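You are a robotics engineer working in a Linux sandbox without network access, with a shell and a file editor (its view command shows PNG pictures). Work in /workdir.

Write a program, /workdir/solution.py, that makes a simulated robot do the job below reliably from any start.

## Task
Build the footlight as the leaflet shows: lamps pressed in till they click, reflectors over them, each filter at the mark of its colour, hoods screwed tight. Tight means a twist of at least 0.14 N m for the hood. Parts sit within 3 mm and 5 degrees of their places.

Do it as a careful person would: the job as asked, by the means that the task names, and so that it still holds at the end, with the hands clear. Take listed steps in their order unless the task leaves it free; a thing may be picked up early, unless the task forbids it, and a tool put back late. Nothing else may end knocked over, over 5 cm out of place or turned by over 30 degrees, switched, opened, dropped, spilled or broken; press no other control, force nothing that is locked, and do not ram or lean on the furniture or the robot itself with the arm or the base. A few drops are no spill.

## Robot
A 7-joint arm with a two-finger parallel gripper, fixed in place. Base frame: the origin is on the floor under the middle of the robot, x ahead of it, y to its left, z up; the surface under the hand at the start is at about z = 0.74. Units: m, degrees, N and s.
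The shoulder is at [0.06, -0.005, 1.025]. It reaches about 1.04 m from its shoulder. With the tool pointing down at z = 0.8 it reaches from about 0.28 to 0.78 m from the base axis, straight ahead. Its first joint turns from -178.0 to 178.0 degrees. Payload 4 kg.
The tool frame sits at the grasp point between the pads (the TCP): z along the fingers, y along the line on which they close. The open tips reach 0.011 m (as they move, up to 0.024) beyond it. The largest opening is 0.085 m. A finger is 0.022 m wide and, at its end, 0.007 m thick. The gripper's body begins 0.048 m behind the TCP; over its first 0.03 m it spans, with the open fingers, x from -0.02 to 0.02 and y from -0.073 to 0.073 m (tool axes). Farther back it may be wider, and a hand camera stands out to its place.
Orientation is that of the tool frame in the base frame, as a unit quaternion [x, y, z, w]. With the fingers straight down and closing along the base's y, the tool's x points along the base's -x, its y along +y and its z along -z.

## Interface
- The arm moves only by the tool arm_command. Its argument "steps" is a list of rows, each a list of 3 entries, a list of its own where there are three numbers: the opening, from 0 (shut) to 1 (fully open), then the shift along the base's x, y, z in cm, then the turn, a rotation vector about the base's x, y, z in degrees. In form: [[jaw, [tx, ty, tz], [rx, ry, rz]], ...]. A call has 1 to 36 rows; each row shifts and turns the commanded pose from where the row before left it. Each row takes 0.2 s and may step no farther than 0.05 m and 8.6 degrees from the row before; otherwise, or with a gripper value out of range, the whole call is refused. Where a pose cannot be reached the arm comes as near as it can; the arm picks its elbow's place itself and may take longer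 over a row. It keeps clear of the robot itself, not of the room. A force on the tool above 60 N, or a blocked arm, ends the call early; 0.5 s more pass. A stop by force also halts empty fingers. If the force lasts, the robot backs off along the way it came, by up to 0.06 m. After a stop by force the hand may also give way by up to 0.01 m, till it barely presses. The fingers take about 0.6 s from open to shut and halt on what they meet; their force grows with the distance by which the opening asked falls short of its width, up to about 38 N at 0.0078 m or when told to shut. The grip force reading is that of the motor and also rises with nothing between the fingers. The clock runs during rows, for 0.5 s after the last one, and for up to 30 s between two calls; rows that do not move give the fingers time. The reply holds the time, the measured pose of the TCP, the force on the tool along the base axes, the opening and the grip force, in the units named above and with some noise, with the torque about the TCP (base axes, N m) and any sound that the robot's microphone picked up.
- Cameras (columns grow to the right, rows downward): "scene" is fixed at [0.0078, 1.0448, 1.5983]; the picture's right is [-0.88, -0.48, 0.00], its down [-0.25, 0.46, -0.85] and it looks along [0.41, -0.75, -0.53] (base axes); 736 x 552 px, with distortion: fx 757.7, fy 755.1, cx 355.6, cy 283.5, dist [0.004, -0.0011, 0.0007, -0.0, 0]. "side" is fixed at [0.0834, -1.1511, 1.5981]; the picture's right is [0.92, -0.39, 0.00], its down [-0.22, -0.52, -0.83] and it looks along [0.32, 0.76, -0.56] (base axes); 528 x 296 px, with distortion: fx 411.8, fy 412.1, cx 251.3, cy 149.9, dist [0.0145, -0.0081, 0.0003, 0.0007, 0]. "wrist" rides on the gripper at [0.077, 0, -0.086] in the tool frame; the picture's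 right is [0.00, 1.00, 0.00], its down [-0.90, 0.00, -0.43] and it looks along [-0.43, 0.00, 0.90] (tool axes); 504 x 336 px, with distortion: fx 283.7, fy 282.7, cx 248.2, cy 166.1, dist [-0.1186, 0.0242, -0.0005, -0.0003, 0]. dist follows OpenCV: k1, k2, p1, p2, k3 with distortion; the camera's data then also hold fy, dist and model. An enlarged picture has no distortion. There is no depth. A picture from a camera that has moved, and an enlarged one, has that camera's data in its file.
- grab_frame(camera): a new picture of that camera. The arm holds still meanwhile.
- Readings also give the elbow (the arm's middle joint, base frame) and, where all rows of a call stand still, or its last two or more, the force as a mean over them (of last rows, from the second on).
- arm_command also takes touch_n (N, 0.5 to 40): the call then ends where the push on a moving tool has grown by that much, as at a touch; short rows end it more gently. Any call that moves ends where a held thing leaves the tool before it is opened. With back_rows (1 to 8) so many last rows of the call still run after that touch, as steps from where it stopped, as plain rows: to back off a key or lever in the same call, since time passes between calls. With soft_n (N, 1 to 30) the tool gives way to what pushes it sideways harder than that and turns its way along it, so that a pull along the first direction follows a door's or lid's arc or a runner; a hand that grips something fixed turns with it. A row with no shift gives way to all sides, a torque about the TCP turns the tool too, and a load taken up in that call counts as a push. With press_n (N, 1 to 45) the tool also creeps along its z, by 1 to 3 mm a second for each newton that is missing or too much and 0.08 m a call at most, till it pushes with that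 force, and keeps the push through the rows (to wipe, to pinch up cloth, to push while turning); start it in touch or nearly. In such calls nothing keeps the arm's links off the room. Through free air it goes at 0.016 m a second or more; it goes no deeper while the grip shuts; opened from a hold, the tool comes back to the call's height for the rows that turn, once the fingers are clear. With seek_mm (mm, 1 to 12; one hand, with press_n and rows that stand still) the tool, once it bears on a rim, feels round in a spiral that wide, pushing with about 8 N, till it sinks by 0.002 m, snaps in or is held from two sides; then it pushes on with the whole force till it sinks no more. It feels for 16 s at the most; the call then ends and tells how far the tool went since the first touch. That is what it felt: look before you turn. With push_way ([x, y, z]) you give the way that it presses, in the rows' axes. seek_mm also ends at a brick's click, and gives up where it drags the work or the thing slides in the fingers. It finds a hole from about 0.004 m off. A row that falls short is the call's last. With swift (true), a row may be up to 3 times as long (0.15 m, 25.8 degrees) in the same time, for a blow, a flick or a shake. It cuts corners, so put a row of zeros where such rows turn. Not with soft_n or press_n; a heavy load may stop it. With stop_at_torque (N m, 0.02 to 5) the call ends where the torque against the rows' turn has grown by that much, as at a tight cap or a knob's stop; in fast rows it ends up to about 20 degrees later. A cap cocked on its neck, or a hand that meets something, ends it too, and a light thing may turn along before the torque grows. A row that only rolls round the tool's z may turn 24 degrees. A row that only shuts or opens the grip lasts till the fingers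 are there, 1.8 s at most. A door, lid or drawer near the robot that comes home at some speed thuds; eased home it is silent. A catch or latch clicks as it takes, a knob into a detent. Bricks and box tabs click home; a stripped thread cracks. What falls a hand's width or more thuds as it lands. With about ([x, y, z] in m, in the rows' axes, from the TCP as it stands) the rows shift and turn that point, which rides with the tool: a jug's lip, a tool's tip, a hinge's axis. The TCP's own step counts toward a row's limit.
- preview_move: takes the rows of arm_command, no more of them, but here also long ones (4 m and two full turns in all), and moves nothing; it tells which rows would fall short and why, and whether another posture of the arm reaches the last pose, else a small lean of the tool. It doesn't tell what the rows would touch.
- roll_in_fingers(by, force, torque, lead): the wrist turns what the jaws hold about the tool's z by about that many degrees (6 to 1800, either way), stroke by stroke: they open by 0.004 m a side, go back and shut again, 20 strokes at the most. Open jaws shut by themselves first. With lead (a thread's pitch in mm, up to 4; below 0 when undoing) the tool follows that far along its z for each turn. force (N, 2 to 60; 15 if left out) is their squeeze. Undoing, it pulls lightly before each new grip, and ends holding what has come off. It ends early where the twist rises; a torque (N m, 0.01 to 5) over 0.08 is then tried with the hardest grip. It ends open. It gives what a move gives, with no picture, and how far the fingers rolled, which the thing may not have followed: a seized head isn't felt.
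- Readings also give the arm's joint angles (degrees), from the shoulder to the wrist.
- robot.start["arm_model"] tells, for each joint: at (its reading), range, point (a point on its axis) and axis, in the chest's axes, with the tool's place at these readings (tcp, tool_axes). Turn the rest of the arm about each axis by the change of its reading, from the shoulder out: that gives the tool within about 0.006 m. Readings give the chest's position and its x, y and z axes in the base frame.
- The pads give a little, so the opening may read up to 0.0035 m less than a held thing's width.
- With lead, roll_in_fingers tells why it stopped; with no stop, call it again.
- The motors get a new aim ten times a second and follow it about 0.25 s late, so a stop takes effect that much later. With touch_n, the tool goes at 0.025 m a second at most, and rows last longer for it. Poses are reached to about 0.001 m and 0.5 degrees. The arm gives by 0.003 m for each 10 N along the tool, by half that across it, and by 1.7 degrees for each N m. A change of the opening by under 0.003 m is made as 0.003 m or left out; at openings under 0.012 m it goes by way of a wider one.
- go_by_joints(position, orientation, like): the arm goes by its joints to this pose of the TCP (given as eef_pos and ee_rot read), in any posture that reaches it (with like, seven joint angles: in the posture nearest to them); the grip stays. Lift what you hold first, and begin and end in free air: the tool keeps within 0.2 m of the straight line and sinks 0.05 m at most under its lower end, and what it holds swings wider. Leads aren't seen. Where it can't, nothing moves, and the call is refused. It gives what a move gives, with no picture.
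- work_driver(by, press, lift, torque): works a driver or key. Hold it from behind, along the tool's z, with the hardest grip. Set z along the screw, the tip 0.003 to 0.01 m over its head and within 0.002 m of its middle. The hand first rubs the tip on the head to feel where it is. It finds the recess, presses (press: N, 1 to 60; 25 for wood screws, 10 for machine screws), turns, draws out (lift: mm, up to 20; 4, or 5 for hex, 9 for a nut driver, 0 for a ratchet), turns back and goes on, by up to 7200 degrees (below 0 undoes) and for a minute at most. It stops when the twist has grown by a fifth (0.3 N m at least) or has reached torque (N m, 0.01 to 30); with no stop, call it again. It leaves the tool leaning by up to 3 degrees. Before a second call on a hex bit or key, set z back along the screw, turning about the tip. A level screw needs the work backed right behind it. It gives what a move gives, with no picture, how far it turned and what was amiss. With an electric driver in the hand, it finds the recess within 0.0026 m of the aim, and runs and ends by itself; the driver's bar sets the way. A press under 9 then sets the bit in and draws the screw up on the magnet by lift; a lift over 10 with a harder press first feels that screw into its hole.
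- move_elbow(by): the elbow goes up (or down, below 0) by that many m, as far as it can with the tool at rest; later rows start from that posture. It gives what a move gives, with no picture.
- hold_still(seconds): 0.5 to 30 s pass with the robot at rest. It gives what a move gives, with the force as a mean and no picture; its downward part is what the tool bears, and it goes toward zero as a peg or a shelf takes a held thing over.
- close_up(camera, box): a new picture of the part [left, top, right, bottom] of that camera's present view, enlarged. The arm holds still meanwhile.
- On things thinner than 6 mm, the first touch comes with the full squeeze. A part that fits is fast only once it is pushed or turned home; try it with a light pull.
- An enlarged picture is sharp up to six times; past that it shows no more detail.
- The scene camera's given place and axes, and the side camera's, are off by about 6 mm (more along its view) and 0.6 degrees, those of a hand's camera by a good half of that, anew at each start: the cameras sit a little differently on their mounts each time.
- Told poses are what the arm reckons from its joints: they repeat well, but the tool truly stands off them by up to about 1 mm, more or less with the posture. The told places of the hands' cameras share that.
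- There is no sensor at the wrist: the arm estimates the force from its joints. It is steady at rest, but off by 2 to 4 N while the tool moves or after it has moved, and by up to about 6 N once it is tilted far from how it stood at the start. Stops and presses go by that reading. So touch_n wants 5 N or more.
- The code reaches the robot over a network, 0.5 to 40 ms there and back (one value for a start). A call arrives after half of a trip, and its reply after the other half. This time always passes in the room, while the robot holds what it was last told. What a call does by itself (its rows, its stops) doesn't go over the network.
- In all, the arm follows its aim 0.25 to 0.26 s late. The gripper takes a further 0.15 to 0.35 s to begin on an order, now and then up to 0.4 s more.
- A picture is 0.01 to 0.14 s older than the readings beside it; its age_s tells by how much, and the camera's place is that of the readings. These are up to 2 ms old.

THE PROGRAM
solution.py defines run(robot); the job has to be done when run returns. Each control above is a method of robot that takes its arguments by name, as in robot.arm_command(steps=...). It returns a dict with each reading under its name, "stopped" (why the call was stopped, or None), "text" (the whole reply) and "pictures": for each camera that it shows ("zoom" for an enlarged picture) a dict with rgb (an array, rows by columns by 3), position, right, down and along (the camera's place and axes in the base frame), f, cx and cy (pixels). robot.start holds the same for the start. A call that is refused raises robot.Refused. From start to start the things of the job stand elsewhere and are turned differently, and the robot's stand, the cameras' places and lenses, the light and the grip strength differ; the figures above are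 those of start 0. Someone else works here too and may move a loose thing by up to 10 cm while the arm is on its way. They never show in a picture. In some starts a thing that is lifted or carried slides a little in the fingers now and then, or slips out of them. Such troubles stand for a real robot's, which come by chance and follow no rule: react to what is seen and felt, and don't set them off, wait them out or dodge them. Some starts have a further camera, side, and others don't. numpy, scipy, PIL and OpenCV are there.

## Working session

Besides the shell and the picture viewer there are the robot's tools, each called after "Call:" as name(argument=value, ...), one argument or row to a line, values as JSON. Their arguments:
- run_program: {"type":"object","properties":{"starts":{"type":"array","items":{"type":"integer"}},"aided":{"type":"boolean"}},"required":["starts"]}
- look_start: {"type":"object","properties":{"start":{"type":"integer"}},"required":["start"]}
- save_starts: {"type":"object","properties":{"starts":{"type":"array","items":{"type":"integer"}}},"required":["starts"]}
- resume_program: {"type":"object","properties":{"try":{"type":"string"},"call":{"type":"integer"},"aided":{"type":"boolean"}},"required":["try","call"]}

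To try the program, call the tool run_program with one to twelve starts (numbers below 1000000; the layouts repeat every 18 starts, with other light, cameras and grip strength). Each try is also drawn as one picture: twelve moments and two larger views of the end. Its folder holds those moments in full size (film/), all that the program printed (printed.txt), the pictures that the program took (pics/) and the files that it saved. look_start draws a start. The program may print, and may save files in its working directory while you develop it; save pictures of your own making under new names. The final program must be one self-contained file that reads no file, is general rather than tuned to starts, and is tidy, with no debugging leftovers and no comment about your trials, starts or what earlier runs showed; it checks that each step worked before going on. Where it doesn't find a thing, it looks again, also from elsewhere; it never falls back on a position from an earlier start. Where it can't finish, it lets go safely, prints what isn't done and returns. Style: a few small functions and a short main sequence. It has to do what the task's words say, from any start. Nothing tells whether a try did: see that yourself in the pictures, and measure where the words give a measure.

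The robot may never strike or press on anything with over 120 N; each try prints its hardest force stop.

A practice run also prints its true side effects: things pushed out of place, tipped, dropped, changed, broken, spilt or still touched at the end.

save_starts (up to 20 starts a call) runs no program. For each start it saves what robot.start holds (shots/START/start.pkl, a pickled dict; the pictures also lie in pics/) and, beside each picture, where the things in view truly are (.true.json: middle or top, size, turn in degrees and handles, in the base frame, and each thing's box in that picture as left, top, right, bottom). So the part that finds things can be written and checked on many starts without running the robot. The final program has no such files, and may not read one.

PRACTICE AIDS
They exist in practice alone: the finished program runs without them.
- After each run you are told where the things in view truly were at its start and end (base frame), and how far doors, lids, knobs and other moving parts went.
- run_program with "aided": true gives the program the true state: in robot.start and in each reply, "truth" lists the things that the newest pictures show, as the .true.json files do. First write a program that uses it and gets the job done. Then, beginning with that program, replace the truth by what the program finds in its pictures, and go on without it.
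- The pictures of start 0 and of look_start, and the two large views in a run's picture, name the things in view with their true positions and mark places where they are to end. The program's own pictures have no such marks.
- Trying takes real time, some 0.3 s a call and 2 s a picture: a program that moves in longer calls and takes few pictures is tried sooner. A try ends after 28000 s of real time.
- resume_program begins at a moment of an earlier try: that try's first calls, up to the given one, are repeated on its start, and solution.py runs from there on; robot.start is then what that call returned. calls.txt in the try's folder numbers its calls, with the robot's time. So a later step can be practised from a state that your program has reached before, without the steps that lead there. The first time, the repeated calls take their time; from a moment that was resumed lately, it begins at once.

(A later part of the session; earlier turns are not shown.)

```bash
cd /workdir; cat src/v1/e_job.py src/v1/z_dev.py
```

```text
# ---------------------------------------------------------------- the job

STEPS = ["lamp", "reflector", "filter", "hood"]
# Heights in mm: of the finger tips over a standing part's foot, and of its foot over the boss when it is put on.
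GRIP_HEIGHT = {"lamp": 12, "reflector": 15, "filter": 2.5, "hood": 37}
SEAT_HEIGHT = {"lamp": 3.7, "reflector": 0, "filter": 34.5, "hood": -1}
SURE = {"socket": 0.5, "lamp": 0.35, "reflector": 0.45, "filter": 0.45, "hood": 0.45}
SLACK = 14 * MM
YAWS = range(-135, 136, 15)


def lying(part):
    return abs(part.axis[2]) < 0.5


def column(part):
    """The upright cylinder that holds the part: x, y, radius and top."""
    if lying(part):
        return *part.middle[:2], np.hypot(part.radius, part.length / 2), part.middle[2] + part.radius
    return *part.middle[:2], part.radius, part.middle[2] + part.length / 2


def grasp(part, yaw, tilt):
    """The pose in which the fingers, shut on the part, end at the right height."""
    if lying(part):
        tips = part.foot + part.axis * part.length * 0.63 - (part.radius - 1.5 * MM) * UP
    else:
        tips = part.foot + GRIP_HEIGHT[part.kind] * MM * UP
    lowest = tips - heading(yaw) * 11 * MM * (1 - tilt / 45)
    return np.array([*lowest - attitude(yaw, tilt) @ [-11 * MM, 0, tip_reach(2 * part.radius)], yaw, tilt])


def setting(held, foot, yaw):
    """The pose in which the held part (given in the tool frame) stands upright on a place."""
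    tilt = np.degrees(np.arctan2(held.axis[0], -held.axis[2]))
    return np.array([*foot - attitude(yaw, tilt) @ held.foot, yaw, tilt])


class Job:
    def __init__(self, robot):
        self.arm = Arm(robot)
        self.sockets, self.stacks, self.bench = [], {}, None
        self.held = self.pick_pose = None
        self.rounds = 0

    # Looking

    def look_round(self):
        """Pictures of the whole table, each time from somewhat other places."""
        self.rounds += 1
        self.arm.rise()
        self.arm.grip(4 * MM)
        self.arm.unwind()
        pictures, rows = [], [(0.4, 0), (0.5, 20), (0.62, 35)]
        for azimuth in np.array([-48, -20, 8, 36]) + wrapped(self.rounds * 137) / 25:
            for radius, tilt in rows:
                self.arm.move(np.array([*heading(azimuth)[:2] * radius, TABLE + 0.34, azimuth, tilt]))
                pictures.append(self.arm.overview())
            rows.reverse()
        return pictures

    def find_housing(self):
        """Find the sockets, and measure them from two sides, which also shows how the camera sits."""
        pictures = self.look_round()
        sockets = Survey(pictures, self.arm.mount).sockets()
        if not sockets:
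            raise Mishap("the housing is not to be seen")
        sightings = []
        looks = [(1, 0, 0.3)] + [(n, -80, 0.2) for n in range(4)] + [(n, 80, 0.2) for n in reversed(range(4))]
        for number, yaw, distance in looks:
            socket = sockets[number]
            self.arm.travel(viewing(socket.foot, bearing(socket.foot) + yaw, -8, distance))
            view = self.arm.look(socket)
            seen = fit_in_depth(view, socket, range(-16, 17, 4), reach=12 * MM)
            if seen.score < SURE["socket"]:
                raise Mishap("a socket is not clearly seen")
            sightings.append((number, view, seen.foot))
        self.arm.mount, feet = calibrate(sightings, len(sockets))
        self.sockets = [replace(socket, foot=foot) for socket, foot in zip(sockets, feet)]
        self.stacks = {socket: [socket] for socket in self.sockets}
        self.bench = Bench(Survey(pictures, self.arm.mount), self.sockets)

    def confirm(self, part, reach=6 * MM):
        """The part as it is seen now; it has to be about where it was."""
        seen = fit(self.arm.look(part), [part], pivots=[UP] if lying(part) else [], reach=reach)
        if seen.score < SURE[part.kind]:
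            raise Mishap(f"the {part.kind} is not where it was")
        return seen

    def inspect(self, part):
        """Find from above which way a lying part points."""
        azimuth = bearing(part.middle)
        self.arm.travel(self.choose([viewing(part.middle, azimuth, tilt, 0.26) for tilt in (0, 20, 40)], 0))
        guesses = [replace(part, foot=part.middle - heading(way) * part.length / 2, axis=heading(way))
                   for way in range(0, 360, 10)]
        seen = fit(self.arm.look(part, 16 * MM), guesses, pivots=[UP])
        if seen.score < SURE[part.kind]:
            raise Mishap(f"the {part.kind} is not where it was")
        return seen

    def check_held(self):
        """Measure how the held part sits in the fingers."""
        arm = self.arm
        part = self.held.moved(arm.tcp, arm.tool)
        seen = fit_in_depth(arm.look(part), part, [-6, -3, 0, 3, 6], pivots=[arm.tool[:, 1]])
        seen = seen.moved(-arm.tcp).moved(0, arm.tool.T)
        if seen.score > SURE[part.kind] and part.kind != "lamp":
            self.held = seen

    # Planning

    def ranked(self, poses, opening, socket=None):
        """Those poses that the arm should reach and in which the hand touches nothing, the best first."""
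        things = self.bench.parts if self.bench else []
        things = things + [part for other, stack in self.stacks.items() if other is not socket for part in stack]
        columns = np.vstack([self.bench.fixed, *map(column, things)])
        hand, costs = hand_points(opening), []
        for pose in poses:
            stretches = [self.arm.stretch(at) for at in (pose, raised(pose, max(0, CRUISE - pose[2])))]
            if 0.3 < min(stretches) and max(stretches) < 0.72 and abs(polar(pose)[3]) < 140:
                points = pose[:3] + hand @ attitude(*pose[3:]).T
                near = columns[apart(columns, pose) < 0.25]
                room = np.maximum(cdist(points[:, :2], near[:, :2]) - near[:, 2], points[:, 2:] - near[:, 3])
                room = room.min(initial=14 * MM)
                strain = max(0, max(stretches) - 0.68) + max(0, 0.38 - min(stretches))
                if room > 1.5 * MM:
                    costs.append((0.4 * abs(pose[4]) + 0.05 * abs(polar(pose)[3]) + (0.3 * strain - 3 * room) / MM, pose))
        return [pose for _, pose in sorted(costs, key=lambda entry: entry[0])]

    def choose(self, poses, opening, socket=None):
        for pose in self.ranked(poses, opening, socket)[:12]:
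            if self.arm.can_reach(pose):
                return pose
        raise Mishap("there is no room for the hand")

    # Handling

    def pick(self, part, attitudes):
        """Take the part from the table, looking again on the way down."""
        arm, width = self.arm, 2 * part.radius
        pose = self.choose([grasp(part, *choice) for choice in attitudes], width + SLACK)
        skew = pose[3] - bearing(part.axis)
        over = column(part)[3] - (pose[2] - 0.026) + 0.01
        arm.rise()
        arm.grip(width + SLACK)
        arm.travel(raised(pose, over))
        for _ in range(2):
            part = self.confirm(part)
            pose = grasp(part, bearing(part.axis) + skew if lying(part) else pose[3], pose[4])
            arm.settle(np.array([*pose[:2], arm.tcp[2], *pose[3:]]))
            if arm.lower(pose) > 2 * MM:
                raise Mishap(f"the fingers met something beside the {part.kind}")
        arm.settle(pose)
        arm.grip(0)
        self.held, self.pick_pose = part.moved(-arm.tcp).moved(0, arm.tool.T), arm.pose
        self.held.foot[1] = self.held.axis[1] = 0
        arm.rise()
        if abs(arm.gap - width) > 3 * MM:
            raise Mishap(f"the {part.kind} is not in the fingers")

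    def let_go(self):
        part = self.held.moved(self.arm.tcp, self.arm.tool)
        self.arm.grip(2 * part.radius + SLACK)
        self.held = None
        return part

    def put_aside(self):
        """Put the held part on a bare place; a lamp so that it can be taken up for its socket."""
        spots = GRID[::10, ::10][self.bench.bare[::10, ::10] > 0.05]
        spots = spots[abs(np.hypot(spots[:, 0], spots[:, 1]) - 0.53) < 0.1]
        opening = 2 * self.held.radius + SLACK
        for spot in sorted(spots, key=lambda spot: apart(spot, self.arm.tcp)):
            poses = [np.array([*spot[:2], self.pick_pose[2], bearing(spot) + yaw, self.pick_pose[4]]) for yaw in YAWS]
            for pose in self.ranked(poses, opening + 0.04):
                part = self.held.moved(pose[:3], attitude(*pose[3:]))
                again = grasp(part, bearing(-part.axis), 45) if lying(part) else pose
                if self.arm.stretch(again) > 0.38 and self.ranked([again], opening + 0.04) and self.arm.can_reach(pose):
                    self.arm.travel(raised(pose, 0.02))
                    self.arm.lower(raised(pose, -0.5 * MM))
                    return self.let_go()
        raise Mishap("there is no bare place on the table")

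    def fetch(self, kind, colour):
        """Take up a part of this kind, held so that it can be set upright."""
        fitting = [part for part in self.bench.parts if part.kind == kind and part.colour in ("", colour)]
        if not fitting:
            raise Mishap(f"no {kind} is to be seen")
        part = min(fitting, key=lambda part: np.hypot(*part.foot[:2]))
        self.bench.parts.remove(part)
        if not lying(part):
            return self.pick(part, [(bearing(part.foot) + yaw, tilt) for yaw in YAWS for tilt in (0, 15, 30, 45)])
        part = self.inspect(part)
        pose = grasp(part, bearing(-part.axis), 45)
        if not (self.ranked([pose], 2 * part.radius + SLACK + 8 * MM) and self.arm.can_reach(pose)):
            self.pick(part, [(bearing(part.axis) + turn, tilt) for turn in (0, 180) for tilt in (0, 15, 30, 45)])
            part = self.inspect(self.put_aside())
        self.pick(part, [(bearing(-part.axis), 45)])

    def put_on(self, socket):
        """Set the held part on the socket's stack and let go."""
        arm, kind, stack = self.arm, self.held.kind, self.stacks[socket]
        seat = socket.foot + SEAT_HEIGHT[kind] * MM * UP
        entry = column(stack[-1])[3] - seat[2] + 4 * MM
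        poses = [setting(self.held, seat, bearing(seat) + yaw) for yaw in YAWS]
        pose = self.choose(poses, 2 * self.held.radius + SLACK, socket)
        yaw, back = pose[3], 0.0 if pose[4] < -20 else 0.05
        arm.travel(raised(setting(self.held, seat - heading(yaw) * back, yaw), entry + 0.02))
        self.check_held()
        below = stack[0] if kind in ("lamp", "reflector") else stack[-1]
        fit_in_depth(arm.look(below), below, [0], reach=4 * MM)
        pose = setting(self.held, seat, yaw)
        arm.move(raised(pose, entry + 0.01), raised(pose, entry))
        arm.settle(raised(pose, entry))
        if arm.lower(raised(pose, -1.5 * MM)) > 3.5 * MM:
            arm.press(9, 1.2, seek_mm=5)
        if arm.tcp[2] - pose[2] > 2.5 * MM:
            raise Mishap(f"the {kind} does not go in")
        self.let_go()
        arm.move(raised(arm.pose, 0.045))
        part = Part(kind, seat)
        fit_in_depth(arm.look(part), part, [0], reach=4 * MM)
        stack.append(part)

    def over(self, part, socket, opening):
        """The pose, straight down, with the finger tips at the part's top."""
        top = part.foot + (part.length + tip_reach(opening)) * UP
        return self.choose([np.array([*top, bearing(top) + yaw, 0]) for yaw in YAWS], opening, socket)

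    def press_home(self, socket):
        """Press the lamp with the shut fingers, harder and harder, till it clicks."""
        arm, lamp = self.arm, self.stacks[socket][-1]
        pose = self.over(lamp, socket, 0)
        arm.grip(0)
        arm.travel(raised(pose, 0.01))
        arm.settle(raised(pose, 0.01))
        if "heard" not in arm.reading and arm.lower(raised(pose, -4 * MM)) < 1 * MM:
            raise Mishap("the lamp is not in its socket")
        for force in (15, 25, 35, 45):
            if "heard" not in arm.reading:
                arm.press(force, 1.6)
        arm.move(raised(pose, 0.03))

    def screw(self, socket):
        """Screw the hood down till it is tight."""
        arm, hood = self.arm, self.stacks[socket][-1]
        opening = 2 * hood.radius + SLACK
        pose = grasp(hood, self.over(hood, socket, opening)[3], 0)
        arm.travel(raised(pose, 0.035))
        arm.settle(raised(pose, 0.035))
        if arm.lower(pose) > 2 * MM:
            raise Mishap("the fingers met something beside the hood")
        arm.settle(pose)
        for _ in range(3):
            arm.reading = arm.robot.roll_in_fingers(by=1200, force=15, torque=0.3, lead=2.5)
            if arm.reading["stopped"]:
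                break
        arm.grip(opening)
        arm.move(raised(arm.pose, 0.045))
        fit_in_depth(arm.look(hood), hood, [0, 3, 6], reach=4 * MM)

    def recover(self):
        """After a mishap: free the hand, and look at the whole table anew."""
        arm = self.arm
        if self.held and arm.gap > 8 * MM:
            arm.rise()
            self.put_aside()
        self.held = None
        if self.sockets:
            self.bench = Bench(Survey(self.look_round(), arm.mount), self.sockets)

    def persist(self, step, *arguments, tries=5):
        for attempt in range(tries):
            try:
                if attempt:
                    self.recover()
                return step(*arguments)
            except Mishap as mishap:
                print("Mishap:", mishap)
        raise Mishap("too many mishaps")

    def add(self, kind, socket):
        self.fetch(kind, socket.colour)
        self.put_on(socket)


def run(robot):
    warnings.simplefilter("ignore", RuntimeWarning)
    job = Job(robot)
    try:
        job.persist(job.find_housing)
        for kind in STEPS:
            for socket in job.sockets:
                job.persist(job.add, kind, socket)
                if kind == "lamp":
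                    job.persist(job.press_home, socket)
                if kind == "hood":
                    job.persist(job.screw, socket)
    except Mishap as mishap:
        print("Not finished:", mishap)
    job.arm.rise()


# ======== development logging only
import pickle as _pk, time as _tm, traceback as _tb, builtins as _bi
np.set_printoptions(precision=1, suppress=True, linewidth=200)
_T = open("trace.txt", "w"); _LOG = []; _S = {"n": 0, "depth": 0, "where": []}
def _say(*a): _bi.print(*a, file=_T, flush=True)
def print(*a):
    _bi.print("#%d" % _S["n"], *a); _say("!!!", *a)
_SKIP = ('t','eef_pos','ee_rot','force','moment','finger_gap','grasp_force','stopped','text','pictures','truth','joint angles','elbow','chest position','chest axes',"joints allow a turn about the tool's z of",'every row is in reach')
class _Robot:
    def __init__(s, r): s._r = r; s.start = r.start; s.Refused = r.Refused
    def __getattr__(s, name):
        def call(**k):
            _S["n"] += 1
            l = getattr(s._r, name)(**k)
            if name == "close_up": return l
            opt = {a: b for a, b in k.items() if a not in ("steps", "position", "orientation", "like", "push_way")}
            rest = {a: b for a, b in l.items() if a not in _SKIP}
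            if name == "preview_move":
                if rest: _say("  #%d preview" % _S["n"], rest)
            else:
                _say("  #%d" % _S["n"], name[:4], len(k.get("steps", [])), opt or "", "t%.0f" % l["t"], np.array(l["eef_pos"]) * 1000, "F", np.array(l.get("force", 0)), "gap %.1f" % (l["finger_gap"] * 1000), "q", [int(j) for j in l["joint angles"]], l["stopped"] or "", rest or "")
            return l
        return call
def _keep(pic):
    if "id" not in pic:
        pic["id"] = len(_LOG); q = dict(pic); q["jpg"] = cv2.imencode(".jpg", q.pop("rgb"), [1, 96, cv2.IMWRITE_JPEG_SAMPLING_FACTOR, cv2.IMWRITE_JPEG_SAMPLING_FACTOR_444])[1]
        q["fits"] = []; q["where"] = "/".join(_S["where"]); q["n"] = _S["n"]; _LOG.append(q)
    return _LOG[pic["id"]]
_fit = fit
def fit(view, guesses, *a, **k):
    r = _fit(view, guesses, *a, **k); q = _keep(view.picture); g = guesses[len(guesses) // 2]
    q["mount"] = _S["job"].arm.mount; q["fits"].append((r.kind, r.foot, r.axis, r.score)); q["guess"] = (g.kind, g.foot, g.axis)
    _say("    fit[%d]" % q["id"], q["where"], r.kind, "%.2f" % r.score, r.foot * 1000, "d", (r.middle - g.middle) * 1000, "dtool", view.picture["tool"].T @ (r.middle - g.middle) * 1000, "turn %.1f" % np.degrees(np.arccos(min(1, r.axis @ g.axis))))
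    return r
def _wrap(cls, name):
    f = getattr(cls, name)
    def g(s, *a, **k):
        _S["where"].append(name)
        if name not in ("confirm", "check_held", "choose"): _say("==", name, *[x if isinstance(x, str) else "%s %s %s" % (x.kind, x.colour, x.foot * 1000) for x in a if isinstance(x, (str, Part))])
        try:
            r = f(s, *a, **k)
            if name == "look_round":
                for p in r: _keep(p)["mount"] = s.arm.mount
            if name == "choose": _say("    chose psi %.0f tilt %.0f stretch %.2f" % (*polar(r)[3:], s.arm.stretch(r)))
            if name in ("find_housing", "recover") and s.bench:
                _say("    mount", s.arm.mount * [1e3, 1e3, 1e3, 573, 573, 573], [(p.colour, p.foot * 1000) for p in s.sockets]); _say("    parts", *["%s%s%s%s" % (p.colour[:1], p.kind, "_" * int(lying(p)), (p.middle * 1000).astype(int)[:2]) for p in s.bench.parts])
            return r
        finally: _S["where"].pop()
    setattr(cls, name, g)
for _n in "look_round find_housing confirm inspect check_held choose pick put_aside fetch put_on press_home screw recover".split():
    if hasattr(Job, _n): _wrap(Job, _n)
_init = Job.__init__
def _i(s, r): _init(s, r); _S["job"] = s
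Job.__init__ = _i
_run = run
def run(robot):
    t = _tm.time()
    try: _run(_Robot(robot))
    except Exception:
        _say(_tb.format_exc()); _bi.print(_tb.format_exc()[-600:])
    _pk.dump(_LOG, open("log.pkl", "wb")); _bi.print("real %.0f s, cpu %.0f s" % (_tm.time() - t, _tm.process_time()))
```

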